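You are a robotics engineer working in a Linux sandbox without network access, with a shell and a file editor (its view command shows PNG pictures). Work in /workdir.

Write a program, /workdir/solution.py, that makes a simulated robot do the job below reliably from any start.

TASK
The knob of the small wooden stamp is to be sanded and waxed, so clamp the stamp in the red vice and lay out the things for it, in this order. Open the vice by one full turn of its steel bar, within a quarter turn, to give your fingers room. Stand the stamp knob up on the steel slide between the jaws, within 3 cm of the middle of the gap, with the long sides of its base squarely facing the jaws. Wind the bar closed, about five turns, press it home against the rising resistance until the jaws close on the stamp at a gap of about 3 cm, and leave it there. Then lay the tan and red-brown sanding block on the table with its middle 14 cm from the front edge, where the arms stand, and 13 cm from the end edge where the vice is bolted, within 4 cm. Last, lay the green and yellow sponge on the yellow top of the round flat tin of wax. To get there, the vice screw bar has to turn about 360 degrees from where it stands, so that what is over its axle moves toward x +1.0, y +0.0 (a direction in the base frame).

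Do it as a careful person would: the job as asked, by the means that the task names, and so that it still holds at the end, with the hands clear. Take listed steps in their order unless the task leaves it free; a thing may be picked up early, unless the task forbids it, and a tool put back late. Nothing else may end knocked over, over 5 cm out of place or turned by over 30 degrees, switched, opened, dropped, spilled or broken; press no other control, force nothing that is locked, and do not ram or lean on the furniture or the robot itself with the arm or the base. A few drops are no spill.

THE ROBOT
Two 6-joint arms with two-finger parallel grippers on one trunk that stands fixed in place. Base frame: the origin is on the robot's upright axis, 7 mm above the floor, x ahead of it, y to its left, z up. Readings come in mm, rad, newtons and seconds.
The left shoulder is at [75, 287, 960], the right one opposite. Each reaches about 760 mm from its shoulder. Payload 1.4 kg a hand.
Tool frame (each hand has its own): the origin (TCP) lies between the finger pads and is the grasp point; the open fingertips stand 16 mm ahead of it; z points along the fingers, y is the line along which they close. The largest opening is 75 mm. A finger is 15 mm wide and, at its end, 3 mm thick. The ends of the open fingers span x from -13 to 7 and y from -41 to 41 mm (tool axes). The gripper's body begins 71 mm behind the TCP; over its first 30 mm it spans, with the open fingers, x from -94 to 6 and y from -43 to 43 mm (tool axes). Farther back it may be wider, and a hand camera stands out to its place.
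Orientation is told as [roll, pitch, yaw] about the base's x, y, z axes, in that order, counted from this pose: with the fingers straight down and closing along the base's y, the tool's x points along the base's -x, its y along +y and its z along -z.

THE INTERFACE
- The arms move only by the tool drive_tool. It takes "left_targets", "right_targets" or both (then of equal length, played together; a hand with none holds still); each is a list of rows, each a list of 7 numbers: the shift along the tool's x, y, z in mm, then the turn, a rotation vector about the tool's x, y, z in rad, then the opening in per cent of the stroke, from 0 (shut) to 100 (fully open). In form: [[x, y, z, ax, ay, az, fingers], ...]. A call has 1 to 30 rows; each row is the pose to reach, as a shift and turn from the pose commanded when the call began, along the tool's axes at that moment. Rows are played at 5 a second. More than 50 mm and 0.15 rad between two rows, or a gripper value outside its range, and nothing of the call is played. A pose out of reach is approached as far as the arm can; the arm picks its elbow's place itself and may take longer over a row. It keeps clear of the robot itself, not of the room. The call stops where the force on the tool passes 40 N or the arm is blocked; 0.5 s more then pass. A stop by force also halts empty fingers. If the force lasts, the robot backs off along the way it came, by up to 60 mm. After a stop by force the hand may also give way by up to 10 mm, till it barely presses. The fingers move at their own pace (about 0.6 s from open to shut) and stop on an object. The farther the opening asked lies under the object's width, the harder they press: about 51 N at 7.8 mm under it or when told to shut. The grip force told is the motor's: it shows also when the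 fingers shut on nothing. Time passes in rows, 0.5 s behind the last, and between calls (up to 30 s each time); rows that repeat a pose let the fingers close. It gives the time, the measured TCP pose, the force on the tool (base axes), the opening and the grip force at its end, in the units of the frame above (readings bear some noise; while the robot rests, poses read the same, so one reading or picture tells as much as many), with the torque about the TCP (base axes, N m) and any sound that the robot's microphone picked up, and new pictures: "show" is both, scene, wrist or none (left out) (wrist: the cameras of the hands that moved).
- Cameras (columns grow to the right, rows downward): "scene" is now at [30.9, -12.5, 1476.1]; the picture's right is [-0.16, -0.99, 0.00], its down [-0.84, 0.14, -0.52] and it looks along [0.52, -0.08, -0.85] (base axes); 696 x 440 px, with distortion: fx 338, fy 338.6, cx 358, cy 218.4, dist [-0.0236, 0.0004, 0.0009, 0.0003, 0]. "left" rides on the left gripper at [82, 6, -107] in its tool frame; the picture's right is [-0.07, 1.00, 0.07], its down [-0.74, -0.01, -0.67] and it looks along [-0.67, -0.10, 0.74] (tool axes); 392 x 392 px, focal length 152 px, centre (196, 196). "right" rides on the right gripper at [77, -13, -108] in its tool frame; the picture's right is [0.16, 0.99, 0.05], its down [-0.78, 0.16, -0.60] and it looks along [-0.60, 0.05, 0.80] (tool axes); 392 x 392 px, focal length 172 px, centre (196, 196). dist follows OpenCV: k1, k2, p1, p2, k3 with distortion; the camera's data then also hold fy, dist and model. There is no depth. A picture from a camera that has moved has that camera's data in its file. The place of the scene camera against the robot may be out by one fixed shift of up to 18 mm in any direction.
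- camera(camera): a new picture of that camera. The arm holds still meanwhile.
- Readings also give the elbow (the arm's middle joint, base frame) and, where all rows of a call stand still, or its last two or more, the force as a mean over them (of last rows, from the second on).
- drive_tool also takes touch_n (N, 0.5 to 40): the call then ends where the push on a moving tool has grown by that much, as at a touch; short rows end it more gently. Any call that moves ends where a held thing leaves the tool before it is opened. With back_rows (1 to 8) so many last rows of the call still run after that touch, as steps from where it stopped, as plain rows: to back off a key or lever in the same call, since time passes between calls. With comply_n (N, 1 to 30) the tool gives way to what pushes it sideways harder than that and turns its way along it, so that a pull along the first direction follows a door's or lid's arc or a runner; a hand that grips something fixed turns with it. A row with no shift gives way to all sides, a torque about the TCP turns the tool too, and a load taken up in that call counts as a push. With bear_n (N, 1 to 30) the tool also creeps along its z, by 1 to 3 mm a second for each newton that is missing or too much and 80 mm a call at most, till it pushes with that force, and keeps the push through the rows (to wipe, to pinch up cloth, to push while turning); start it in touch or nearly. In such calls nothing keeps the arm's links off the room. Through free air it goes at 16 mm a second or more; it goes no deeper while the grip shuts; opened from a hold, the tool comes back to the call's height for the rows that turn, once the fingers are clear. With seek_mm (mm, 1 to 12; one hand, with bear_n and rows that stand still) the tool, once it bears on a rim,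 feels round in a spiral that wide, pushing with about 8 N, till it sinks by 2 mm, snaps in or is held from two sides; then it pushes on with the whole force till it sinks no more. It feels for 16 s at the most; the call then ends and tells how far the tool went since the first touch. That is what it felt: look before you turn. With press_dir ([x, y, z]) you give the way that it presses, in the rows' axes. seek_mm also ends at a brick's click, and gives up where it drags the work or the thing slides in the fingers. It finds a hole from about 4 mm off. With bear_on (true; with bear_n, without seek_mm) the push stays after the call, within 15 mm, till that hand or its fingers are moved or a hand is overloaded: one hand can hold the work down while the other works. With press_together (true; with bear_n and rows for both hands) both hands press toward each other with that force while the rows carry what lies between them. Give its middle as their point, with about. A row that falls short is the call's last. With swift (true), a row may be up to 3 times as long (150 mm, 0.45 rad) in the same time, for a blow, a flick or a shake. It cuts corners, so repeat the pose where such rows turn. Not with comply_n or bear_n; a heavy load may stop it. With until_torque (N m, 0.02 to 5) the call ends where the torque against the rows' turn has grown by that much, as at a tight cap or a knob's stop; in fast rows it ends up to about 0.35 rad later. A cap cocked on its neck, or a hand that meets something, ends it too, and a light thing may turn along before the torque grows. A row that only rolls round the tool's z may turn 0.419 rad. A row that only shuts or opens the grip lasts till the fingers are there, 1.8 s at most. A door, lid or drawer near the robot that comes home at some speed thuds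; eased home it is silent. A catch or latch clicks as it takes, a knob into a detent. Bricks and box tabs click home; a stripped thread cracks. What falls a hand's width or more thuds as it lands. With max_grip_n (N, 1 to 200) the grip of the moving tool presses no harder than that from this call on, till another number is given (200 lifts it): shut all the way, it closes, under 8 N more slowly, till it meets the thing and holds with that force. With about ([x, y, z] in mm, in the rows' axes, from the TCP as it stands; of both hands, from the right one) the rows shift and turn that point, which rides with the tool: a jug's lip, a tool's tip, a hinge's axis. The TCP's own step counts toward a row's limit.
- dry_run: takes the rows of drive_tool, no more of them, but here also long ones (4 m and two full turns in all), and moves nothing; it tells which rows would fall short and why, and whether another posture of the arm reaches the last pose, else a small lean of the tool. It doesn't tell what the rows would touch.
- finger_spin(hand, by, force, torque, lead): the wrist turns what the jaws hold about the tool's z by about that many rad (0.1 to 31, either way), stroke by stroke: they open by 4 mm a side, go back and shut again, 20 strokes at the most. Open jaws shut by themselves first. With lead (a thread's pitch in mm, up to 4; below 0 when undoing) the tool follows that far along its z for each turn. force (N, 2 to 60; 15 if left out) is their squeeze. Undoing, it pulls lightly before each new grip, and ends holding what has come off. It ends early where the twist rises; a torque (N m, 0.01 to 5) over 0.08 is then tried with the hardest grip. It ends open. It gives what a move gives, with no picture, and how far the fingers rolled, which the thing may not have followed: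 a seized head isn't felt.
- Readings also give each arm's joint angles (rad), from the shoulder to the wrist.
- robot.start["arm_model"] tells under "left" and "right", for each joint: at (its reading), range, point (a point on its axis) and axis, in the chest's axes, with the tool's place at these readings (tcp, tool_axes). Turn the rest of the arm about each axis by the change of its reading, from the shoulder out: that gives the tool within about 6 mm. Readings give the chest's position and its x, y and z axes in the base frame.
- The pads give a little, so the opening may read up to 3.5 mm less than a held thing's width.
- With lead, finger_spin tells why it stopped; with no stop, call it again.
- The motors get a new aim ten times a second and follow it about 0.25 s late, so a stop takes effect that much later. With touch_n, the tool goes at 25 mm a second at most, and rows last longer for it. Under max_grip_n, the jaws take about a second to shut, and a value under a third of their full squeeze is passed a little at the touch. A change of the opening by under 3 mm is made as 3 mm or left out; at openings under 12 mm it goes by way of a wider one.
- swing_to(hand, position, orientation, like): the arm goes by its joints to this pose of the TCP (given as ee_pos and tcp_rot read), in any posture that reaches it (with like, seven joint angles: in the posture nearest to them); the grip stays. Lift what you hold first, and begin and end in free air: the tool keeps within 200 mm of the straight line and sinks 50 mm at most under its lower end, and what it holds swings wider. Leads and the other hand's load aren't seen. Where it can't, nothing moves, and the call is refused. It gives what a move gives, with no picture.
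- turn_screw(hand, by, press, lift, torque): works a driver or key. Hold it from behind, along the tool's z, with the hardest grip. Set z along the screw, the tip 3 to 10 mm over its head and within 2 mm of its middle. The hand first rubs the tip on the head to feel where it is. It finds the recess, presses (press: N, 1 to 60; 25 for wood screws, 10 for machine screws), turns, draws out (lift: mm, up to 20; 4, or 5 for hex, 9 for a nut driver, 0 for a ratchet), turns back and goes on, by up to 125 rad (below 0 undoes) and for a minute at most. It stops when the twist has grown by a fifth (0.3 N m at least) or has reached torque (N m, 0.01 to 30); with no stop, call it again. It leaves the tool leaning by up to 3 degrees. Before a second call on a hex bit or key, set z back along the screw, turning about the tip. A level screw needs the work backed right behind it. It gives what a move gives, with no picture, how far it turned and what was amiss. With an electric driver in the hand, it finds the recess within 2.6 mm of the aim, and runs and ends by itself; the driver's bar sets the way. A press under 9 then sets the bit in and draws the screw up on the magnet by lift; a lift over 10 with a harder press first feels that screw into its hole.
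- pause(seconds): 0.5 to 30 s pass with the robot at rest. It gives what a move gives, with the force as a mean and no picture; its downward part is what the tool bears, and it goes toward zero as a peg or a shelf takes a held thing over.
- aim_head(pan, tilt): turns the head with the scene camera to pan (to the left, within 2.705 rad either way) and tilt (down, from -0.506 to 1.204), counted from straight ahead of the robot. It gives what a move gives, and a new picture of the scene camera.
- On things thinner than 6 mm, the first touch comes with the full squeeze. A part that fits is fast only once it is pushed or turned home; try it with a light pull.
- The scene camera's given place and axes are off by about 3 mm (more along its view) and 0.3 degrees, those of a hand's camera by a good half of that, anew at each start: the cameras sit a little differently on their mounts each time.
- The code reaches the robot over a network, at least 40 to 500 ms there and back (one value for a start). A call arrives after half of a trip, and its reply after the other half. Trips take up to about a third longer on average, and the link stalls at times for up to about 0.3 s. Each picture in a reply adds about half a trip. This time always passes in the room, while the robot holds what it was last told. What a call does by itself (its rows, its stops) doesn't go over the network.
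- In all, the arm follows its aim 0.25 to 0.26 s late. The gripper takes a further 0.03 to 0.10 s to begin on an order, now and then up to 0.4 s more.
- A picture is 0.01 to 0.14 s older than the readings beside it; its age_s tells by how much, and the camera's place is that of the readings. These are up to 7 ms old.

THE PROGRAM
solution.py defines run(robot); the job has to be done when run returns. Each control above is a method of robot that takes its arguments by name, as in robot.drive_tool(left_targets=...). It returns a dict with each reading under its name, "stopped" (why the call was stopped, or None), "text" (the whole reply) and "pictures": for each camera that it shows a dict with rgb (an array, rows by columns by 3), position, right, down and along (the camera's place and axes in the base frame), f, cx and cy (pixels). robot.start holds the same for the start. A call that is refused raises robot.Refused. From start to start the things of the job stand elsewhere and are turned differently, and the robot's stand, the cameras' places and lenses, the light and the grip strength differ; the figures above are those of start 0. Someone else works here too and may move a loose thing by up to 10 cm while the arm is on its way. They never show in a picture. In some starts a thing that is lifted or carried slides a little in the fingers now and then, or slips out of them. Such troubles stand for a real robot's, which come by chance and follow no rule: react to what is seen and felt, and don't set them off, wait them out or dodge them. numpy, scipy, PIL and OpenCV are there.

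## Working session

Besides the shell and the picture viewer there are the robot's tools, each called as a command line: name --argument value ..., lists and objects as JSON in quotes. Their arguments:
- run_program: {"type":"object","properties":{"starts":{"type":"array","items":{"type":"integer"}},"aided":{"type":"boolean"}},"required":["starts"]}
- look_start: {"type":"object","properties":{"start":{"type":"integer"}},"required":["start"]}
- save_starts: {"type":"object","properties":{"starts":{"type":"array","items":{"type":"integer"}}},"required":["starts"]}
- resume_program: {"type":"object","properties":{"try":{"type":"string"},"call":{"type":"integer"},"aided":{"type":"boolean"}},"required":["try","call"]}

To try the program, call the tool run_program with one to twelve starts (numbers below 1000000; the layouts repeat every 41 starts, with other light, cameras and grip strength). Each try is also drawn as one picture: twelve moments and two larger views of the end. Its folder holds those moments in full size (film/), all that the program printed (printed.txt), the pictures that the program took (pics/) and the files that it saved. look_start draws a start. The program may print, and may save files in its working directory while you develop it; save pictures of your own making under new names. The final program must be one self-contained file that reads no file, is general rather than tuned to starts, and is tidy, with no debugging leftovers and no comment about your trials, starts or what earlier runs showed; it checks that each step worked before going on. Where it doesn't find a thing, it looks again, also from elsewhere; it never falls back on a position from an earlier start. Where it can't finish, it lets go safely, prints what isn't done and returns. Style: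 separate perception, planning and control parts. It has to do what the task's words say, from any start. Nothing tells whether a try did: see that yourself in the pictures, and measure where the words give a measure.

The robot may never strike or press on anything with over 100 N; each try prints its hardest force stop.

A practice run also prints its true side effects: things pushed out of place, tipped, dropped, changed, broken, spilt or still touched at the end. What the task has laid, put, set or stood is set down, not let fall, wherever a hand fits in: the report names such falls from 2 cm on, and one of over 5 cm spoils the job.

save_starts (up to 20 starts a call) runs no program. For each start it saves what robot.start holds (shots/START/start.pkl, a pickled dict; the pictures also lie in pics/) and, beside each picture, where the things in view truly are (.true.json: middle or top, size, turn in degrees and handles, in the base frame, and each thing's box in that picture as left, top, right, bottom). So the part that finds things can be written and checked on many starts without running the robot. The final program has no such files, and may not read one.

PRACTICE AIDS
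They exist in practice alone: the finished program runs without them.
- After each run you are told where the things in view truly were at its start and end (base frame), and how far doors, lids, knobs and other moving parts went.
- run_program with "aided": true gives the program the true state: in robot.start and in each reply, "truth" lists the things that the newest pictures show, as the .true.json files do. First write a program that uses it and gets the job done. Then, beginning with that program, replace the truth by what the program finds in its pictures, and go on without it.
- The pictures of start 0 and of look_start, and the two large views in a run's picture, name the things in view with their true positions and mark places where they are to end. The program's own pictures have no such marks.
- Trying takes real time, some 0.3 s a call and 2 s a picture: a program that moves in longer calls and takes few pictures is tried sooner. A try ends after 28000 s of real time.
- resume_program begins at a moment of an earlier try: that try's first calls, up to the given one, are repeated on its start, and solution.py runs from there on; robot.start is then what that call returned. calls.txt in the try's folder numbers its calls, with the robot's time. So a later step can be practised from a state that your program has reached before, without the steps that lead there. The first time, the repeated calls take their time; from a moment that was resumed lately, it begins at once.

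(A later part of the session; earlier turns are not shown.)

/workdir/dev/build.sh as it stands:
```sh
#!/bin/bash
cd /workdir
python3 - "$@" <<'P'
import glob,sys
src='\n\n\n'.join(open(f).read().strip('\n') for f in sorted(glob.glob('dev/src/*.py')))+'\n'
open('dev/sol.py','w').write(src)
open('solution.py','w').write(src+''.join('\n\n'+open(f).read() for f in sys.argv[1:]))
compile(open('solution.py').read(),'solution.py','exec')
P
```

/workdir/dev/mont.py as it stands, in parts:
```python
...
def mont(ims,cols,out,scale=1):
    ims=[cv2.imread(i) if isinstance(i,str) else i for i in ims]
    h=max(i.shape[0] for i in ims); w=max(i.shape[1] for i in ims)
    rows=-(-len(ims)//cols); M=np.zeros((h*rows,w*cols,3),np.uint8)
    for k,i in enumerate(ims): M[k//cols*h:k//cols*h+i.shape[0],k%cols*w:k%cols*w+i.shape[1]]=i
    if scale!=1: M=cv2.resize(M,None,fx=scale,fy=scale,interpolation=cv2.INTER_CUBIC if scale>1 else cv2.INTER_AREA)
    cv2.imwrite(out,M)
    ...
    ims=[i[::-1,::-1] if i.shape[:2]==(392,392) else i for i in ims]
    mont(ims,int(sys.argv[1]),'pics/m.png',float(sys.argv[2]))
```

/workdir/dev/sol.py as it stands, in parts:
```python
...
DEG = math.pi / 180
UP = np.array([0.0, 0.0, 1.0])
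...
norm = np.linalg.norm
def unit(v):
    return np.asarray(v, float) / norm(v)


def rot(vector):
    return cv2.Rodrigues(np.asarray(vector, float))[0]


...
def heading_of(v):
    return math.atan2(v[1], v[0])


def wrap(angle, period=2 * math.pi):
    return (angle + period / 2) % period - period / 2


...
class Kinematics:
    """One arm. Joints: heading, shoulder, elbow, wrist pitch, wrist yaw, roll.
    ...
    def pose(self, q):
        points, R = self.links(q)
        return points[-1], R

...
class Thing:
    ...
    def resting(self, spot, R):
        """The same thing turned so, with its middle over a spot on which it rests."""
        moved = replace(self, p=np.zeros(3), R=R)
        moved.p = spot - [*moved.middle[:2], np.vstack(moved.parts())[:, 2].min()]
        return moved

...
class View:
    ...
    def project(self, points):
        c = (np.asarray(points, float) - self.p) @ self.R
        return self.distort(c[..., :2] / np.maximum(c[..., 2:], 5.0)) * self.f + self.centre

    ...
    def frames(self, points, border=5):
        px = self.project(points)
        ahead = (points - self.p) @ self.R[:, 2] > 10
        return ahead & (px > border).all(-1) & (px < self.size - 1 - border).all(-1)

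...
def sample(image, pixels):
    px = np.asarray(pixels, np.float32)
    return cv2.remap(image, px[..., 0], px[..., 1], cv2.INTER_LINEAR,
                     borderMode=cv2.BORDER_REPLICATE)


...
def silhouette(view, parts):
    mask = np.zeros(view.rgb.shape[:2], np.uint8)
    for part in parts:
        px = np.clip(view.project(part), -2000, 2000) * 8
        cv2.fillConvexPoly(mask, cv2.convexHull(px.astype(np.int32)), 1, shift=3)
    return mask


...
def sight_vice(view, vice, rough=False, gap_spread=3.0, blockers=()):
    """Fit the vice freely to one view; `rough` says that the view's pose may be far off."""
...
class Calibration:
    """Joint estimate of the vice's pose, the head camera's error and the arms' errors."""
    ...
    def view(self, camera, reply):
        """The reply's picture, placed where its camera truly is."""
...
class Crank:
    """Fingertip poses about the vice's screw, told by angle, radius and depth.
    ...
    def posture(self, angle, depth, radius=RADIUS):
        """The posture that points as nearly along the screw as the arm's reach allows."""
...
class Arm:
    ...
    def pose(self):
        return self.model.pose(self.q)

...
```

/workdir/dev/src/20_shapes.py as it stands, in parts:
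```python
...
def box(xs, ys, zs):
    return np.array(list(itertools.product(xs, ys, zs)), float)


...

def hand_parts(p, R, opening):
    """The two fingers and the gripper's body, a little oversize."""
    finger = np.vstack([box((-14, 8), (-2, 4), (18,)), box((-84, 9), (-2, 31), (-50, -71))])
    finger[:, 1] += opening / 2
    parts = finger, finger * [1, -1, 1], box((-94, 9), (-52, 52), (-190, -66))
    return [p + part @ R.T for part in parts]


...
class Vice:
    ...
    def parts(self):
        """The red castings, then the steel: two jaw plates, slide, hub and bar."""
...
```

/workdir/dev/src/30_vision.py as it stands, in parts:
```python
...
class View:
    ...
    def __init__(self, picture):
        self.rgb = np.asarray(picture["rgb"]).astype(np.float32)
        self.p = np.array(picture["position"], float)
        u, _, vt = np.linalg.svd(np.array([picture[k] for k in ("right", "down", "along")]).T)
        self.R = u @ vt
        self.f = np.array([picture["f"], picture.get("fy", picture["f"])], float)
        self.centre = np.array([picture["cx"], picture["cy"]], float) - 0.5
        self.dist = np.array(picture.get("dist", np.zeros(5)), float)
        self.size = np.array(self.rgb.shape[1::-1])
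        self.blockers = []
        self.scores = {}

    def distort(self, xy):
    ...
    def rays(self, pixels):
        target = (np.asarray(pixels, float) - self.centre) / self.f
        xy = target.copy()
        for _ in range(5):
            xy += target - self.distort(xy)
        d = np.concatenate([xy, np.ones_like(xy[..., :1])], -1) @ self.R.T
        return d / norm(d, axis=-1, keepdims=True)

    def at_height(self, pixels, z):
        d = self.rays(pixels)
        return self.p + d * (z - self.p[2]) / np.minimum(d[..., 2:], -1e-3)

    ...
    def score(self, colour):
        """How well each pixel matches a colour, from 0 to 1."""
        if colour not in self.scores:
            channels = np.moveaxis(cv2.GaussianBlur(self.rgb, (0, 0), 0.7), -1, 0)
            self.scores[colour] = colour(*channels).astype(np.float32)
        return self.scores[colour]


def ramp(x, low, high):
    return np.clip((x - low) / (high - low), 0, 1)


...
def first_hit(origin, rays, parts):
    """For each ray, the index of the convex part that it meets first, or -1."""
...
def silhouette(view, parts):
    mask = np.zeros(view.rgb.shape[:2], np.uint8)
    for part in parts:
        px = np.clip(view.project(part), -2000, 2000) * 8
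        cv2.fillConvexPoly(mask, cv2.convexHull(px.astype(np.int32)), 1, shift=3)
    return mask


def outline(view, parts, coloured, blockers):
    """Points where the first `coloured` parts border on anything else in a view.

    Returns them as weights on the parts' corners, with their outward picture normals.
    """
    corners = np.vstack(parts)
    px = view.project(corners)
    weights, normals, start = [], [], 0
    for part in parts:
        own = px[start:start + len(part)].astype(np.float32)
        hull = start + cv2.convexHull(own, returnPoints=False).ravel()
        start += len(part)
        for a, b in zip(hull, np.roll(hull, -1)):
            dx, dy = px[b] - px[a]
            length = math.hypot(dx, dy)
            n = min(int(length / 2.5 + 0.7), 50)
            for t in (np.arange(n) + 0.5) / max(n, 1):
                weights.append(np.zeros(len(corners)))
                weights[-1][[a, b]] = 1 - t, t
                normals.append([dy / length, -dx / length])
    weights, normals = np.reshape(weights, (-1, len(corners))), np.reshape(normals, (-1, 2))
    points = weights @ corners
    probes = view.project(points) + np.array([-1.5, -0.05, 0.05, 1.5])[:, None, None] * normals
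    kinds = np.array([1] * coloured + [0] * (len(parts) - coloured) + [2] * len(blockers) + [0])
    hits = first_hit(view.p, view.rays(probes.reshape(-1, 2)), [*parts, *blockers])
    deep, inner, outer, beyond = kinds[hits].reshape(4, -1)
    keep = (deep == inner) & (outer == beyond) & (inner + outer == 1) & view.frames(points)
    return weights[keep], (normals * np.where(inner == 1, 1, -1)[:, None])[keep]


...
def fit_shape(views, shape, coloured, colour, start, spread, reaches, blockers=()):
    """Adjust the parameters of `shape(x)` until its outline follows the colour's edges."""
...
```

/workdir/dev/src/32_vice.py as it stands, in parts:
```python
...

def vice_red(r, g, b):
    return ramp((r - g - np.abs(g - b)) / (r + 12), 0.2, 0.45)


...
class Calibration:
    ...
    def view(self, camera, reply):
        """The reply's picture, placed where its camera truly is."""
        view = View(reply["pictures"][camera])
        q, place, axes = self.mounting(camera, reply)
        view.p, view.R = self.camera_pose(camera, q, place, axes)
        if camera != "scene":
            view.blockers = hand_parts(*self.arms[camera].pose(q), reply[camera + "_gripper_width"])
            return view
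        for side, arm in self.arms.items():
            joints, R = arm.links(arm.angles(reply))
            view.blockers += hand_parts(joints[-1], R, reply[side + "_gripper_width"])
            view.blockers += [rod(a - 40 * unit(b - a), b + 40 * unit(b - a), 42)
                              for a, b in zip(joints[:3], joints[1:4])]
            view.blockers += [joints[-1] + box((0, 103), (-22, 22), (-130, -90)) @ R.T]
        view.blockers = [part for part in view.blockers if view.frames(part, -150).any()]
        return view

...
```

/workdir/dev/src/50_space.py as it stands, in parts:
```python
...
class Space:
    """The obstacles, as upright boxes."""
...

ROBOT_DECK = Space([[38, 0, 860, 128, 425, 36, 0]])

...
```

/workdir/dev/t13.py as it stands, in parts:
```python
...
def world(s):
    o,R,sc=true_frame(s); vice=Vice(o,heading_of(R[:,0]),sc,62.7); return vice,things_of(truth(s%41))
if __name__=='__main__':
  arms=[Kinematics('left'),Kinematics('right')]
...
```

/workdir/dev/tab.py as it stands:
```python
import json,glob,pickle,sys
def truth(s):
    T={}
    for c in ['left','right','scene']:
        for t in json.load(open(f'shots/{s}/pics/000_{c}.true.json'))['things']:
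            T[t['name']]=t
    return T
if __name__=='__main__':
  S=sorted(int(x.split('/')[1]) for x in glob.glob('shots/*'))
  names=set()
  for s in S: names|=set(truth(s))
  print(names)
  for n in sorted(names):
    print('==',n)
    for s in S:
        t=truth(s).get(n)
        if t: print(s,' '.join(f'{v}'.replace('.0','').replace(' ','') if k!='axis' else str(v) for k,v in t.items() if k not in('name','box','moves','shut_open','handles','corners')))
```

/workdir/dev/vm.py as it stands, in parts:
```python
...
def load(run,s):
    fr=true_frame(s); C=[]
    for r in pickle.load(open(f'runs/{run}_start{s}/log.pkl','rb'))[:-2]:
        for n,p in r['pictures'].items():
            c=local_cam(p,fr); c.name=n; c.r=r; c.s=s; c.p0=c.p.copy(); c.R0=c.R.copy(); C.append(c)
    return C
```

```bash
cd /workdir
cat > dev/t14.py <<'E'
from t13 import *
for s in (36,28,18,27,16,1,11,5,4,37,39,31,20,0):
    vice,th=world(s); K=Crank(Kinematics('right'),vice); o=[]
    for a in (-120,-110,-100,-90,-60,0,60,90,100,110,120):
        try:
            q=K.posture(a*DEG,K.DEPTH); K.posture(a*DEG,K.CLEAR); z=K.arm.pose(q)[1][:,2]@vice.axes; o.append('%2.0f/%2.0f'%(heading_of(z)/DEG,math.acos(-z[2])/DEG))
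        except Failure: o.append('  -  ')
    d=vice.hub-K.arm.mount; print('%2d'%s,' '.join(o),'dist %.0f radial %.0f'%(norm(d[:2]),(heading_of(d)-vice.yaw)/DEG))
E
python3 dev/t14.py
```

```text
36   -     -     -     -   35/76 52/88 43/88   -     -     -     -   dist 715 radial 8
28   -     -   29/76 37/76 52/82 58/88 57/88 46/88 41/88 35/88   -   dist 690 radial 12
18   -     -     -   29/76 47/76 58/76 52/88 40/88 35/88   -     -   dist 691 radial 9
27   -     -     -   34/76 49/82 58/76 54/88 42/88 37/88 30/88   -   dist 688 radial 8
16   -   33/82 38/82 42/82 51/76 54/70 51/76 48/88 44/88 39/88 35/88 dist 652 radial 0
 1 39/82 44/82 48/82 52/82 58/76 58/76 58/76 56/88 53/88 49/88 45/88 dist 652 radial 9
11 58/88 58/88 58/88 58/88 58/88 58/88 58/88 58/88 58/88 58/88 58/88 dist 631 radial 30
 5 58/88 58/88 58/88 58/88 58/88 58/88 58/88 58/88 58/88 58/88 58/88 dist 610 radial 24
 4 35/70 34/70 33/70 32/70 29/70 26/70 29/70 32/70 33/70 34/70 35/70 dist 336 radial -11
37 35/70 34/70 33/70 33/70 30/70 27/70 30/70 33/70 33/70 34/70 35/70 dist 350 radial -12
39 58/70 58/70 58/70 58/70   -   58/70 58/76 58/76 58/76 58/82 58/82 dist 387 radial 27
31 45/70 44/70 44/70 43/70 41/70 39/70 41/70 43/70 44/70 44/70 45/70 dist 437 radial -6
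20 42/70 41/70 40/70 39/70 37/70 34/70 37/70 39/70 40/70 41/70 42/70 dist 359 radial -5
 0 58/76 58/76 58/76 58/76 58/76 58/76 58/76 58/76 58/76 58/76 58/76 dist 583 radial 10
```

```bash
cd /workdir && cat > dev/t15.py <<'E'
from t13 import *
import pickle
np.set_printoptions(suppress=True,precision=2,linewidth=200)
D={}
for s in list(range(44))+[82,83]:
    r=pickle.load(open(f'shots/{s}/start.pkl','rb')); vice,th=world(s)
    dz=truth(s)['vice screw bar']['centre'][2]-truth(s%41)['vice screw bar']['centre'][2]
    cal=Calibration({k:Kinematics(k) for k in('left','right')}); v=cal.view('scene',r); v.p[2]-=dz; vice.gap=56.7
    g=sight_vice(v,vice)
    if g:
        piv=vice.world([0,0,60]); v.p=piv-v.R@unit(g.place)*norm(piv-v.p)
    cov=cv2.dilate(silhouette(v,v.blockers),np.ones((9,9)))
    def col(pts):
        px=v.project(pts)[None]; ok=(sample(cov,px)==0)[0]&v.frames(pts)
        return np.median(sample(v.rgb,px)[0][ok],0) if ok.mean()>.3 else None
    grid=lambda a,b,c:np.array(list(itertools.product(a,b,c)),float)
    tb=col(vice.world(grid(range(-330,100,15),range(10,450,15),[0])))
    if tb is None: continue
    M={'tablefar':vice.world(grid(range(100,170,15),range(10,450,15),[0])),'tablenear':vice.world(grid(range(-350,-250,15),range(10,250,15),[0])),'floor':vice.world(grid(range(-250,-100,15),range(-60,-25,15),[0])),'vice':vice.world(grid(range(-20,20,5),range(70,100,5),[70]))}
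    if Stamp in th: M['knob']=th[Stamp].world(grid([-5,0,5],[-5,0,5],[66])); M['base']=th[Stamp].world(grid([-20,20],[-8,0,8],[18]))
    if Block in th: M['cork']=th[Block].world(grid(range(-40,40,5),[-5,0,5],[30])); M['paper']=th[Block].world(grid(range(-40,40,5),[-24,24],[30]))
    if Sponge in th:
        M['green']=th[Sponge].world(grid(range(-30,30,5),[-15,0,15],[32])); P=np.vstack([th[Sponge].world(grid(range(-30,31,5),[-30,30],[12])),th[Sponge].world(grid([-45,45],range(-20,21,5),[12]))]); M['foam']=P[np.argsort(norm(P-v.p,axis=1))[:8]]
    if Tin in th: M['tin']=th[Tin].world(grid(range(-20,20,5),[-15,0,15],[21]))
    if 'meter' in th: M['meter']=th['meter'].world(grid(range(-50,-38,3),[-15,0,15],[28]))
    D.setdefault('table',[]).append(np.r_[np.log(tb[0]/tb[1]),np.log(tb[2]/tb[1]),tb[1],0,0])
    for k,p in M.items():
        c=col(p)
        if c is not None:
            c=np.log((c+8)/(tb+8)); a,b=c[0]-c[1],c[1]-c[2]; D.setdefault(k,[]).append([a,b,c[1],math.atan2(b,a)/DEG,math.hypot(a,b)])
print('r-g, g-b, g, angle, chroma')
for k,x in D.items(): print('%-10s'%k,len(x),*[np.percentile(np.array(x)[:,i],[3,50,97]) for i in range(5)])
E
python3 dev/t15.py
```

```text
r-g, g-b, g, angle, chroma
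table      46 [-0.19 -0.09 -0.  ] [-0.02  0.09  0.18] [114.06 135.8  169.69] [0. 0. 0.] [0. 0. 0.]
tablefar   44 [0.06 0.1  0.17] [-0.05 -0.02  0.06] [-0.21 -0.13 -0.1 ] [-30.81 -12.13  15.33] [0.07 0.11 0.18]
tablenear  46 [-0.09 -0.04 -0.03] [-0.03 -0.    0.02] [-0.03  0.15  0.25] [-178.86 -149.99  179.68] [0.03 0.05 0.1 ]
floor      45 [0.17 0.28 0.38] [0.15 0.32 0.58] [-1.13 -0.69 -0.39] [27.48 50.37 71.02] [0.32 0.4  0.65]
vice       44 [0.84 1.01 1.2 ] [-0.13  0.16  0.29] [-0.77 -0.62 -0.5 ] [-6.36  9.14 16.59] [0.86 1.02 1.21]
base       44 [0.27 0.35 0.45] [0.32 0.41 0.54] [-0.44 -0.09  0.08] [42.29 49.89 56.61] [0.43 0.54 0.66]
tin        40 [0.06 0.24 0.34] [0.38 0.53 0.86] [-0.07  0.38  0.52] [61.88 67.94 82.39] [0.4  0.58 0.92]
knob       41 [0.27 0.35 0.42] [0.3  0.41 0.55] [-0.09  0.07  0.23] [40.87 50.47 59.08] [0.42 0.54 0.65]
cork       34 [0.24 0.32 0.38] [0.34 0.4  0.51] [0.12 0.24 0.31] [44.97 52.54 59.15] [0.45 0.51 0.6 ]
paper      35 [0.41 0.53 0.62] [0.13 0.19 0.3 ] [-0.49 -0.31 -0.24] [13.48 20.78 33.56] [0.47 0.58 0.66]
green      24 [-0.49 -0.41 -0.33] [0.35 0.44 0.53] [-0.6  -0.19 -0.1 ] [128.24 133.15 137.5 ] [0.47 0.6  0.71]
foam       30 [0.09 0.21 0.29] [0.57 0.73 0.83] [-0.9  -0.72 -0.3 ] [67.98 73.86 81.06] [0.58 0.76 0.87]
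```

```bash
cd /workdir
python3 - <<'E'
s=open('dev/src/30_vision.py').read()
s=s.replace('''        self.blockers = []
        self.scores = {}
''','''        self.smooth = cv2.GaussianBlur(self.rgb, (0, 0), 0.7)
        self.blockers = []
        self.scores = {}
        self.hue = self.chroma = self.light = None

    def balance(self, neutral):
        """Tell each pixel's hue (degrees), chroma and lightness against a neutral colour."""
        r, g, b = np.moveaxis(np.log((self.smooth + 0.05 * neutral) / (1.05 * neutral)), -1, 0)
        self.hue, self.chroma, self.light = np.arctan2(g - b, r - g) / DEG, np.hypot(g - b, r - g), g
''')
s=s.replace('''            channels = np.moveaxis(cv2.GaussianBlur(self.rgb, (0, 0), 0.7), -1, 0)
            self.scores[colour] = colour(*channels).astype(np.float32)
        return self.scores[colour]
''','''            self.scores[colour] = colour(self).astype(np.float32)
        return self.scores[colour]

    def sees(self, points, blockers=()):
        """Which of a grid of points lie in the picture and behind nothing."""
        cover = silhouette(self, [*self.blockers, *blockers])
        return self.frames(points) & (sample(cover, self.project(points)) == 0)
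''')
s=s.replace('''    kinds = np.array([1] * coloured + [0] * (len(parts) - coloured) + [2] * len(blockers) + [0])
    hits = first_hit(view.p, view.rays(probes.reshape(-1, 2)), [*parts, *blockers])
    deep, inner, outer, beyond = kinds[hits].reshape(4, -1)
    keep = (deep == inner) & (outer == beyond) & (inner + outer == 1) & view.frames(points)
    return weights[keep], (normals * np.where(inner == 1, 1, -1)[:, None])[keep]
''','''    hits = first_hit(view.p, view.rays(probes.reshape(-1, 2)), [*parts, *blockers])
    deep, inner, outer, beyond = ((hits >= 0) & (hits < coloured)).reshape(4, -1)
    keep = (deep == inner) & (outer == beyond) & (inner != outer) & view.frames(points)
    return weights[keep], (normals * np.where(inner, 1, -1)[:, None])[keep]
''')
s=s.replace('''    for part in parts:
        px = np.clip(view.project(part), -2000, 2000) * 8
        cv2.fillConvexPoly(mask, cv2.convexHull(px.astype(np.int32)), 1, shift=3)
    return mask
''','''    for part in parts:
        if ((part - view.p) @ view.R[:, 2]).max() > 5:
            px = np.clip(view.project(part), -2000, 2000) * 8
            cv2.fillConvexPoly(mask, cv2.convexHull(px.astype(np.int32)), 1, shift=3)
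    return mask


def grown(mask, by):
    return cv2.dilate(mask, cv2.getStructuringElement(cv2.MORPH_ELLIPSE, (2 * by + 1,) * 2))
''')
open('dev/src/30_vision.py','w').write(s)
s=open('dev/src/32_vice.py').read()
s=s.replace('''def vice_red(r, g, b):
''','''def vice_red(view):
    r, g, b = np.moveaxis(view.smooth, -1, 0)
''')
s=s.replace('''        view.blockers = [part for part in view.blockers if view.frames(part, -150).any()]
''','''        view.blockers = [DECK] + [part for part in view.blockers if view.frames(part, -150).any()]
''')
open('dev/src/32_vice.py','w').write(s)
s=open('dev/src/20_shapes.py').read()
s=s.replace('''def hand_parts(''','''DECK = box((-90, 166), (-425, 425), (824, 896))     # the plate that the arms stand on


def hand_parts(''')
open('dev/src/20_shapes.py','w').write(s)
s=open('dev/src/50_space.py').read()
s=s.replace("Space([[38, 0, 860, 128, 425, 36, 0]])","Space([*DECK.mean(0), *np.ptp(DECK, axis=0) / 2, 0])")
open('dev/src/50_space.py','w').write(s)
E
cat > dev/src/34_find.py <<'E'
# ======================================================================================
# Perception: the table and the loose things on it
# ======================================================================================

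def tinted(view, low, high):
    """Pixels that stand out from the table's colour, with a hue in this range."""
    return (ramp(view.chroma, 0.18, 0.36) * ramp(view.hue, low - 10, low)
            * ramp(-view.hue, -high - 10, -high))


def wood(view):
    return tinted(view, 38, 66)


def sandpaper(view):
    return tinted(view, 5, 30) * ramp(-view.chroma, -1.05, -0.8)


def cork_or_paper(view):
    return np.minimum(wood(view) + sandpaper(view), 1)


def green(view):
    return tinted(view, 112, 148)


def green_or_foam(view):
    return tinted(view, 66, 148)


def wax_label(view):
    return tinted(view, 58, 90) * ramp(view.light, -0.7, -0.3)


def bare_table(view):
    return ramp(-view.chroma, -0.36, -0.24) * ramp(view.light, -0.9, -0.5)


COLOURS = {Stamp: wood, Block: cork_or_paper, Sponge: green_or_foam, Tin: wax_label}
COLOURED_PARTS = {Stamp: 3, Block: 1, Sponge: 1, Tin: 1}


def table_grid(vice, us, vs):
    return vice.world(np.stack(np.broadcast_arrays(us[:, None], vs, 0), -1))


def table_colour(view, vice):
    """The table's colour in a view, and at how many places it was seen."""
    points = table_grid(vice, np.arange(-330, 100, 12), np.arange(10, 450, 12))
    seen = view.sees(points, vice.parts())
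    colours = sample(view.smooth, view.project(points))[seen]
    return (np.median(colours, 0) + 1 if seen.any() else np.ones(3)), seen.sum()


def find_table_corner(view, vice):
    """Where the table's front edge (u) and end edge (v) lie in the vice's frame."""
    def edge(points, places):
        seen = view.sees(points, vice.parts())
        px = view.project(points)
        top = sample(view.score(bare_table), px) * np.exp(sample(np.float32(view.light), px))
        both = seen[4:] & seen[:-4]
        rise = ((top[4:] - top[:-4]) * both).sum(1) / (both.sum(1) + 4)
        return places[2 + np.argmax(rise)] if rise.max() > 0.25 else None

    us, vs = np.arange(-520, -200, 2.0), np.arange(-60, 40, 2.0)
    front = edge(table_grid(vice, us, np.arange(15, 450, 8)), us)
    if front is None:
        return None
    end = edge(table_grid(vice, np.arange(front + 15, -100, 6), vs).swapaxes(0, 1), vs)
    return None if end is None else np.array([front, end])


class Matcher:
    """Tells how well a thing's silhouette is filled with its colour, and not ringed by it."""

    RING = 3

    def __init__(self, view, colour, unknown):
        self.view, self.known = view, (1 - unknown).astype(np.float32)
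        self.colour = view.score(colour) * self.known

    def match(self, thing, reach=0):
        """The best worth, from 0 to 1, within `reach` pixels, and the shift that gives it."""
        mask = silhouette(self.view, thing.parts()[:COLOURED_PARTS[type(thing)]])
        x, y, w, h = cv2.boundingRect(mask)
        if w == 0:
            return 0.0, np.zeros(2)
        inside = np.pad(mask[y:y + h, x:x + w], self.RING)
        pad = self.RING + reach
        crop = np.float32([[1, 0, pad - x], [0, 1, pad - y]])
        colour, known = [cv2.warpAffine(image, crop, (w + 2 * pad, h + 2 * pad))
                         for image in (self.colour, self.known)]

        def share(area):
            hit, seen = [cv2.matchTemplate(image, np.float32(area), cv2.TM_CCORR)
                         for image in (colour, known)]
            return hit / (0.85 * seen + 0.15 * area.sum())

        worth = share(inside) - share(grown(inside, self.RING) - inside)
        _, best, _, place = cv2.minMaxLoc(worth)
        return best, np.array(place, float) - reach

    def slide(self, thing, reach):
        """The thing, slid at its height to where it matches best, and the worth there."""
        worth, shift = self.match(thing, reach)
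        middle = self.view.at_height(self.view.project(thing.middle) + shift, thing.middle[2])
        return worth, replace(thing, p=thing.p + middle - thing.middle)


def fit_thing(views, thing, blockers, shift, turn, size=0.0, pivot=None, reaches=(5, 3, 2, 2)):
    """Refine a thing's pose and size, each as far as its spread allows."""
    pivot = thing.middle if pivot is None else pivot

    def changed(x):
        R = rot(x[3:6])
        return replace(thing, p=pivot + R @ (thing.p - pivot) + x[:3], R=R @ thing.R,
                       size=thing.size * (1 + x[6:]))

    kind = type(thing)
    fit = fit_shape(views, lambda x: changed(x).parts(), COLOURED_PARTS[kind], COLOURS[kind],
                    np.zeros(9), np.r_[shift, turn, size, size, size / 3] + 1e-4, reaches, blockers)
    return changed(fit.x), fit


def search(view, thing, floor, zone, blockers, unknown):
    """Search a zone of a picture for a thing that rests at some height, on any of its faces.

    Returns it as found, or None.
    """
    kind = type(thing)
    matcher = Matcher(view, COLOURS[kind], unknown)
    mark = view.score({Block: sandpaper}.get(kind, COLOURS[kind])) * matcher.known * zone
    blobs = cv2.GaussianBlur(mark, (0, 0), 5) - 0.8 * cv2.GaussianBlur(mark, (0, 0), 25)
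    peaks = np.argwhere((blobs == cv2.dilate(blobs, np.ones((21, 21)))) & (blobs > 0.12))
    guesses = []
    for row, column in sorted(peaks, key=lambda peak: -blobs[tuple(peak)])[:10]:
        spot = np.r_[view.at_height([column, row], floor + thing.size[2] / 2)[:2], floor]
        for doubt, posture in [(0, np.eye(3))] + [(0.08, turn) for turn in kind.TOPPLED]:
            yaws = np.arange(0, 360 if doubt else 180, 15) * DEG
            tried = [matcher.slide(thing.resting(spot, rot(UP * a) @ posture), 16) for a in yaws]
            worth, guess = max(tried, key=lambda t: t[0])
            guesses.append((worth - doubt, doubt, guess))
    best, best_worth = None, 0.55
    for _, doubt, guess in sorted(guesses, key=lambda g: -g[0])[:4]:
        found, fit = fit_thing([view], guess, blockers, (10, 10, 0), (0, 0, 0.3),
                               0.03 if kind is Block else 0)
        worth = (matcher.match(found)[0] + fit.quality) / 2 - doubt
        if worth > best_worth and fit.matched > 15:
            best, best_worth = found, worth
    if best: best.worth = best_worth
    return best
E
cat > dev/t16.py <<'E'
from t13 import *
import pickle,sys
from mont import mont
np.set_printoptions(suppress=True,precision=0,linewidth=200)
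def crop(v,t,txt,h=32,z=3):
    x,y=v.project(t.middle).round().astype(int); im=cv2.warpAffine(v.rgb[...,::-1].astype(np.uint8),np.float32([[z,0,z*(h-x)],[0,z,z*(h-y)]]),(int(2*h*z),)*2,flags=cv2.INTER_CUBIC)
    im=(255*(im/255)**.75).astype(np.uint8)
    for P in t.parts(): cv2.polylines(im,[cv2.convexHull(((v.project(P)-[x-h,y-h])*z*8).astype(np.int32))],True,(255,255,0),1,cv2.LINE_AA,3)
    cv2.putText(im,txt,(2,12),0,.45,(255,255,255)); return im
if __name__=='__main__':
 ims=[]
 for s in list(range(44)):
    r=pickle.load(open(f'shots/{s}/start.pkl','rb')); vice,th=world(s)
    dz=truth(s)['vice screw bar']['centre'][2]-truth(s%41)['vice screw bar']['centre'][2]
    cal=Calibration({k:Kinematics(k) for k in('left','right')}); v=cal.view('scene',r); v.p[2]-=dz; vice.gap=56.7
    g=sight_vice(v,vice)
    if g: piv=vice.world([0,0,60]); v.p=piv-v.R@unit(g.place)*norm(piv-v.p)
    v.balance(table_colour(v,vice)[0]); c=find_table_corner(v,vice); o=[]
    zone=silhouette(v,[vice.world(box((-375,200),(-8,620),(0,30)))]); bl=vice.parts(); t0=time.time()
    floor=(1-silhouette(v,[vice.world(box((-375,400),(-5,900),(0,1)))]))*(v.light<-.3)
    for K in (Sponge,Tin,Block,Stamp):
        unk=silhouette(v,v.blockers+bl)|floor
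        f=search(v,K(np.zeros(3),np.eye(3),np.array(K.NOMINAL)*vice.scale),vice.table_z,zone,bl,unk)
        t=th.get(K); vis=0
        if t: m=silhouette(v,t.parts()); vis=1-silhouette(v,v.blockers)[m>0].mean() if m.any() else 0
        if f: bl=bl+f.parts()
        if f and t:
            e=norm((f.middle-t.middle)[:2]); a=wrap(f.yaw-t.yaw,np.pi)/DEG*(K!=Tin)
            o.append('%s v%.1f w%.2f e%.0f a%.0f'%(K.NAME[:2],vis,f.worth,e,a)+(' %s'%(f.size-t.size) if K==Block else '')+(' TILT' if f.tilt>.1 else ''))
            if e>7 or abs(a)>6 or f.tilt>.1: ims.append(crop(v,f,'%d %s'%(s,K.NAME)))
        elif f or vis>.5: o.append('%s v%.1f %s'%(K.NAME[:2],vis,'FALSE %.2f'%f.worth if f else 'MISS')); ims.append(crop(v,f or t,'%d %s'%(s,o[-1])))
    print(s,c,' | '.join(o))
 print(time.time()-t0); mont(ims,9,'pics/m.png')
E
dev/build.sh; python3 dev/t16.py
```

```text
0 [-372.   -6.] sp v0.0 w0.58 e186 a-21 | ti v0.8 MISS
1 [-372.   -8.] sp v0.9 w0.91 e7 a1 | ti v0.7 MISS | sa v1.0 w0.93 e5 a1 [-4. -0.  0.] | st v1.0 w0.86 e4 a-2
2 [-368.   -6.] st v0.7 w0.91 e1 a1
3 [-372.   -8.] sp v1.0 w0.91 e4 a-1 | ti v1.0 MISS | sa v1.0 w0.92 e3 a-0 [-1. -2.  0.] | st v1.0 w0.87 e3 a-7
4 [-376.   -8.] sp v1.0 w0.74 e5 a-4 | ti v1.0 MISS | sa v1.0 w0.95 e1 a0 [-2. -1. -1.] | st v1.0 w0.90 e3 a-2
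5 [-368.   -8.] sp v0.0 w0.56 e186 a-48 | ti v0.6 MISS | sa v0.7 w0.85 e1 a-1 [ 1. -1. -2.] | st v1.0 w0.88 e1 a1
6 [-368.   -6.] sp v1.0 w0.91 e4 a-0 | ti v1.0 MISS | sa v1.0 w0.91 e3 a-0 [-3.  0. -0.] | st v1.0 w0.85 e2 a-1
7 [-372.  -10.] sp v0.7 w0.93 e5 a2 | ti v1.0 MISS | sa v1.0 w0.91 e2 a0 [-1. -0.  0.] | st v1.0 w0.81 e2 a2
8 [-372.   -8.] ti v1.0 MISS | sa v1.0 w0.92 e1 a-0 [-3. -1.  0.] | st v1.0 w0.89 e2 a-1
9 [-372.   -8.] sp v0.3 w0.84 e4 a-2 | ti v1.0 MISS | sa v1.0 w0.94 e3 a0 [-2. -1. -1.] | st v1.0 w0.80 e2 a0
10 [-370.  -10.] ti v0.7 w0.69 e2 a-0 | sa v0.8 w0.91 e5 a0 [-7. -3.  2.] | st v0.7 w0.83 e3 a0
11 [-372.   -6.] sa v0.4 w0.79 e2 a-0 [-5. -1. -0.] | st v1.0 w0.86 e1 a1
12 [-374.   -8.] sp v1.0 w0.87 e3 a-1 | ti v0.8 MISS | sa v1.0 w0.92 e2 a0 [-2. -2.  1.] | st v1.0 w0.88 e2 a-2
13 [-374.  -10.] sp v1.0 w0.83 e4 a-3 | ti v0.9 MISS | sa v1.0 w0.92 e3 a0 [-2.  1.  0.] | st v1.0 w0.92 e3 a-1
14 [-378.   -8.] sp v1.0 w0.66 e7 a1 | ti v1.0 MISS | sa v1.0 w0.90 e4 a0 [ 0. -1.  2.] | st v1.0 w0.91 e4 a0
15 [-370.   -8.] 
16 [-370.   -8.] sp v1.0 w0.89 e2 a0 | ti v1.0 MISS | sa v1.0 w0.87 e1 a0 [-9. -1.  2.] | st v1.0 w0.85 e2 a-3
17 [-366.   -8.] sp v0.9 w0.96 e5 a0 | ti v1.0 w0.59 e4 a-0 | sa v1.0 w0.89 e2 a0 [-5. -3.  1.] | st v1.0 w0.71 e3 a2
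18 [-372.   -8.] sp v0.1 w0.74 e3 a0 | ti v1.0 MISS | sa v1.0 w0.91 e1 a-1 [-1. -2.  1.] | st v1.0 w0.87 e1 a6
19 [-372.   -8.] sp v0.9 w0.89 e4 a-0 | ti v1.0 MISS | sa v1.0 w0.91 e1 a0 [-0. -3. -1.] | st v1.0 w0.86 e1 a-2
20 [-372.   -6.] sp v1.0 w0.94 e1 a-0 | ti v1.0 MISS | sa v1.0 w0.91 e1 a-0 [-0. -1.  2.] | st v1.0 w0.87 e1 a-0
21 [-372.   -8.] sp v0.8 w0.91 e1 a2 | ti v1.0 MISS | sa v1.0 w0.92 e3 a-1 [1. 1. 0.] | st v1.0 w0.90 e2 a0
22 [-372.   -6.] sp v0.5 w0.85 e2 a-2 | ti v1.0 MISS | sa v1.0 w0.92 e0 a-0 [-4.  1.  1.] | st v1.0 w0.89 e3 a-2
23 [-370.  -10.] sp v0.0 w0.72 e194 a-43 | ti v0.6 MISS | st v1.0 w0.84 e3 a-1
24 [-374.   -8.] sp v0.6 w0.83 e5 a1 | ti v1.0 MISS | sa v0.9 w0.85 e2 a0 [ 1.  1. -1.] | st v1.0 w0.79 e1 a-3
25 [-374.   -8.] sp v0.1 w0.56 e136 a13 | ti v0.7 MISS | sa v1.0 w0.89 e2 a-0 [-4. -1.  1.] | st v1.0 w0.69 e8 a-2
26 [-374.   -6.] sp v1.0 w0.78 e2 a3 | ti v1.0 MISS | sa v1.0 w0.86 e3 a1 [-2.  1.  2.] | st v1.0 w0.93 e3 a-1
27 [-378.   -8.] sp v0.9 w0.75 e5 a1 | ti v0.8 w0.60 e11 a-0 | sa v1.0 w0.95 e4 a-0 [-1. -2.  2.] | st v1.0 w0.91 e6 a1
28 [-372.   -6.] sp v0.4 w0.87 e2 a-1 | ti v0.7 MISS | sa v1.0 w0.87 e0 a-0 [-3. -2. -1.] | st v1.0 w0.80 e2 a-1
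29 [-376.   -8.] sp v0.6 w0.78 e6 a-0 | ti v1.0 MISS | st v1.0 w0.85 e2 a-3
30 [-372.   -8.] sp v1.0 w0.78 e3 a4 | ti v1.0 w0.65 e2 a0 | sa v1.0 w0.95 e2 a0 [-1. -3.  2.] | st v1.0 w0.91 e2 a-1
31 [-370.   -8.] sp v1.0 w0.97 e3 a-2 | ti v1.0 MISS | sa v1.0 w0.87 e3 a0 [-1. -3.  0.] | st v1.0 w0.79 e3 a-9
32 [-372.   -8.] sp v0.4 w0.70 e2 a-4 | ti v1.0 MISS | sa v1.0 w0.88 e2 a-0 [-3. -2. -0.] | st v1.0 w0.87 e2 a1
33 [-372.   -8.] sp v0.1 w0.61 e120 a-53 | ti v0.8 MISS
34 [-370.   -8.] ti v0.2 w0.68 e3 a0 | st v1.0 w0.91 e3 a-2
35 [-368.   -6.] sp v0.9 w0.91 e5 a0 | ti v1.0 MISS | sa v1.0 w0.86 e2 a1 [-3.  1.  0.] | st v1.0 w0.87 e2 a-3
36 [-372.   -8.] ti v0.8 w0.68 e5 a-0 | sa v0.9 w0.90 e1 a1 [ 1. -0. -0.] | st v1.0 w0.90 e2 a-3
37 [-370.   -6.] sp v1.0 w0.79 e2 a-3 | ti v1.0 MISS | st v0.8 w0.61 e5 a-17
38 [-374.   -8.] sp v1.0 w0.80 e4 a2 | ti v1.0 MISS | sa v1.0 w0.93 e1 a0 [-0. -1. -1.] | st v1.0 w0.84 e2 a4
39 [-372.   -6.] sp v1.0 w0.88 e2 a-2 | ti v1.0 w0.65 e2 a-0 | sa v1.0 w0.94 e2 a-0 [-2. -4.  1.] | st v1.0 w0.78 e2 a1
40 [-378.  -10.] sp v0.8 w0.68 e11 a-1 | ti v1.0 MISS | sa v1.0 w0.94 e3 a1 [-0.  1. -2.] | st v1.0 w0.91 e5 a-0
41 [-370.   -8.] sp v0.3 w0.60 e181 a-68 | ti v1.0 MISS | st v1.0 w0.83 e1 a4
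42 [-372.   -8.] sp v0.9 w0.88 e4 a1 | ti v0.7 MISS | sa v1.0 w0.93 e0 a1 [-3.  1.  0.] | st v1.0 w0.90 e2 a-1
43 [-374.  -10.] st v1.0 w0.91 e2 a-1
1.3971774578094482
```

View /workdir/pics/m.png

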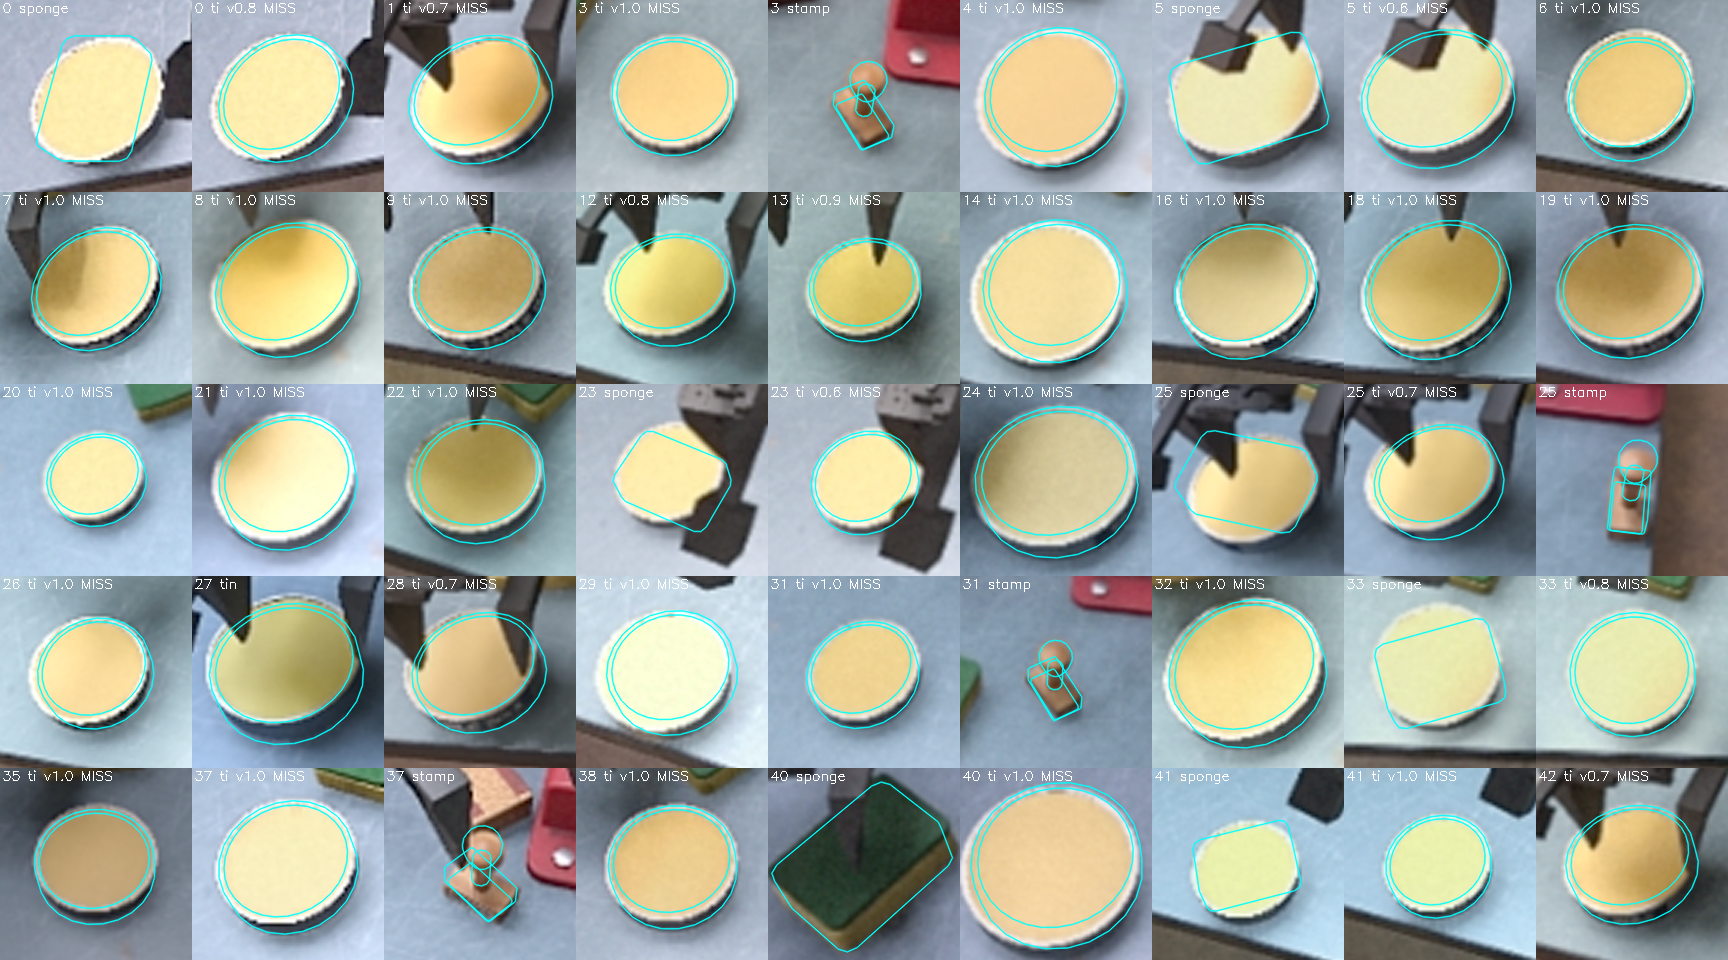

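```bash
cd /workdir && cat > dev/t17.py <<'E'
from t16 import *
np.set_printoptions(suppress=True,precision=2,linewidth=200)
def scene(s):
    r=pickle.load(open(f'shots/{s}/start.pkl','rb')); vice,th=world(s)
    dz=truth(s)['vice screw bar']['centre'][2]-truth(s%41)['vice screw bar']['centre'][2]
    cal=Calibration({k:Kinematics(k) for k in('left','right')}); v=cal.view('scene',r); v.p[2]-=dz; vice.gap=56.7
    g=sight_vice(v,vice)
    if g: piv=vice.world([0,0,60]); v.p=piv-v.R@unit(g.place)*norm(piv-v.p)
    v.balance(table_colour(v,vice)[0]); return v,vice,th
if __name__=='__main__':
  ims=[]
  for s in (3,4,14,26,27,29,30,37,21):
    v,vice,th=scene(s)
    for K in (Tin,Sponge):
        f,fit=fit_thing([v],th[K],[],(10,10,0),(0,0,.3),.3); print(s,K.NAME,round(fit.quality,2),f.size/vice.scale,round(Matcher(v,COLOURS[K],silhouette(v,v.blockers)).match(f)[0],2),end=' | ')
        w=copy.copy(v); w.rgb=np.dstack([v.score(COLOURS[K])*255]*3); ims+=[crop(v,f,str(s),z=3.4),crop(w,f,'',z=3.4)]
    print()
  mont(ims,8,'pics/m.png')
E
python3 dev/t17.py
```

```text
3 tin 0.95 [107.03 108.73  20.54] 0.81 | 3 sponge 0.98 [93.44 63.35 31.66] 0.9 | 
4 tin 0.97 [103.98 102.24  20.98] 0.87 | 4 sponge 1.0 [94.99 64.54 31.55] 0.91 | 
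14 tin 0.88 [104.6  104.92  21.42] 0.88 | 14 sponge 0.98 [96.53 65.   31.57] 0.91 | 
26 tin 1.0 [106.72 107.08  21.51] 0.8 | 26 sponge 1.0 [95.22 64.3  32.27] 0.89 | 
27 tin 0.97 [106.4  107.63  21.04] 0.9 | 27 sponge 1.0 [95.58 65.17 31.18] 0.9 | 
29 tin 0.97 [107.33 106.43  20.68] 0.59 | 29 sponge 0.84 [95.62 64.16 32.41] 0.71 | 
30 tin 0.89 [100.25 110.2   21.42] 0.86 | 30 sponge 1.0 [94.52 64.22 31.15] 0.92 | 
37 tin 0.98 [104.61 107.5   21.12] 0.85 | 37 sponge 1.0 [94.37 64.23 31.99] 0.9 | 
21 tin 0.98 [107.92 110.57  21.12] 0.85 | 21 sponge 1.0 [94.77 62.35 32.7 ] 0.84 | 
```

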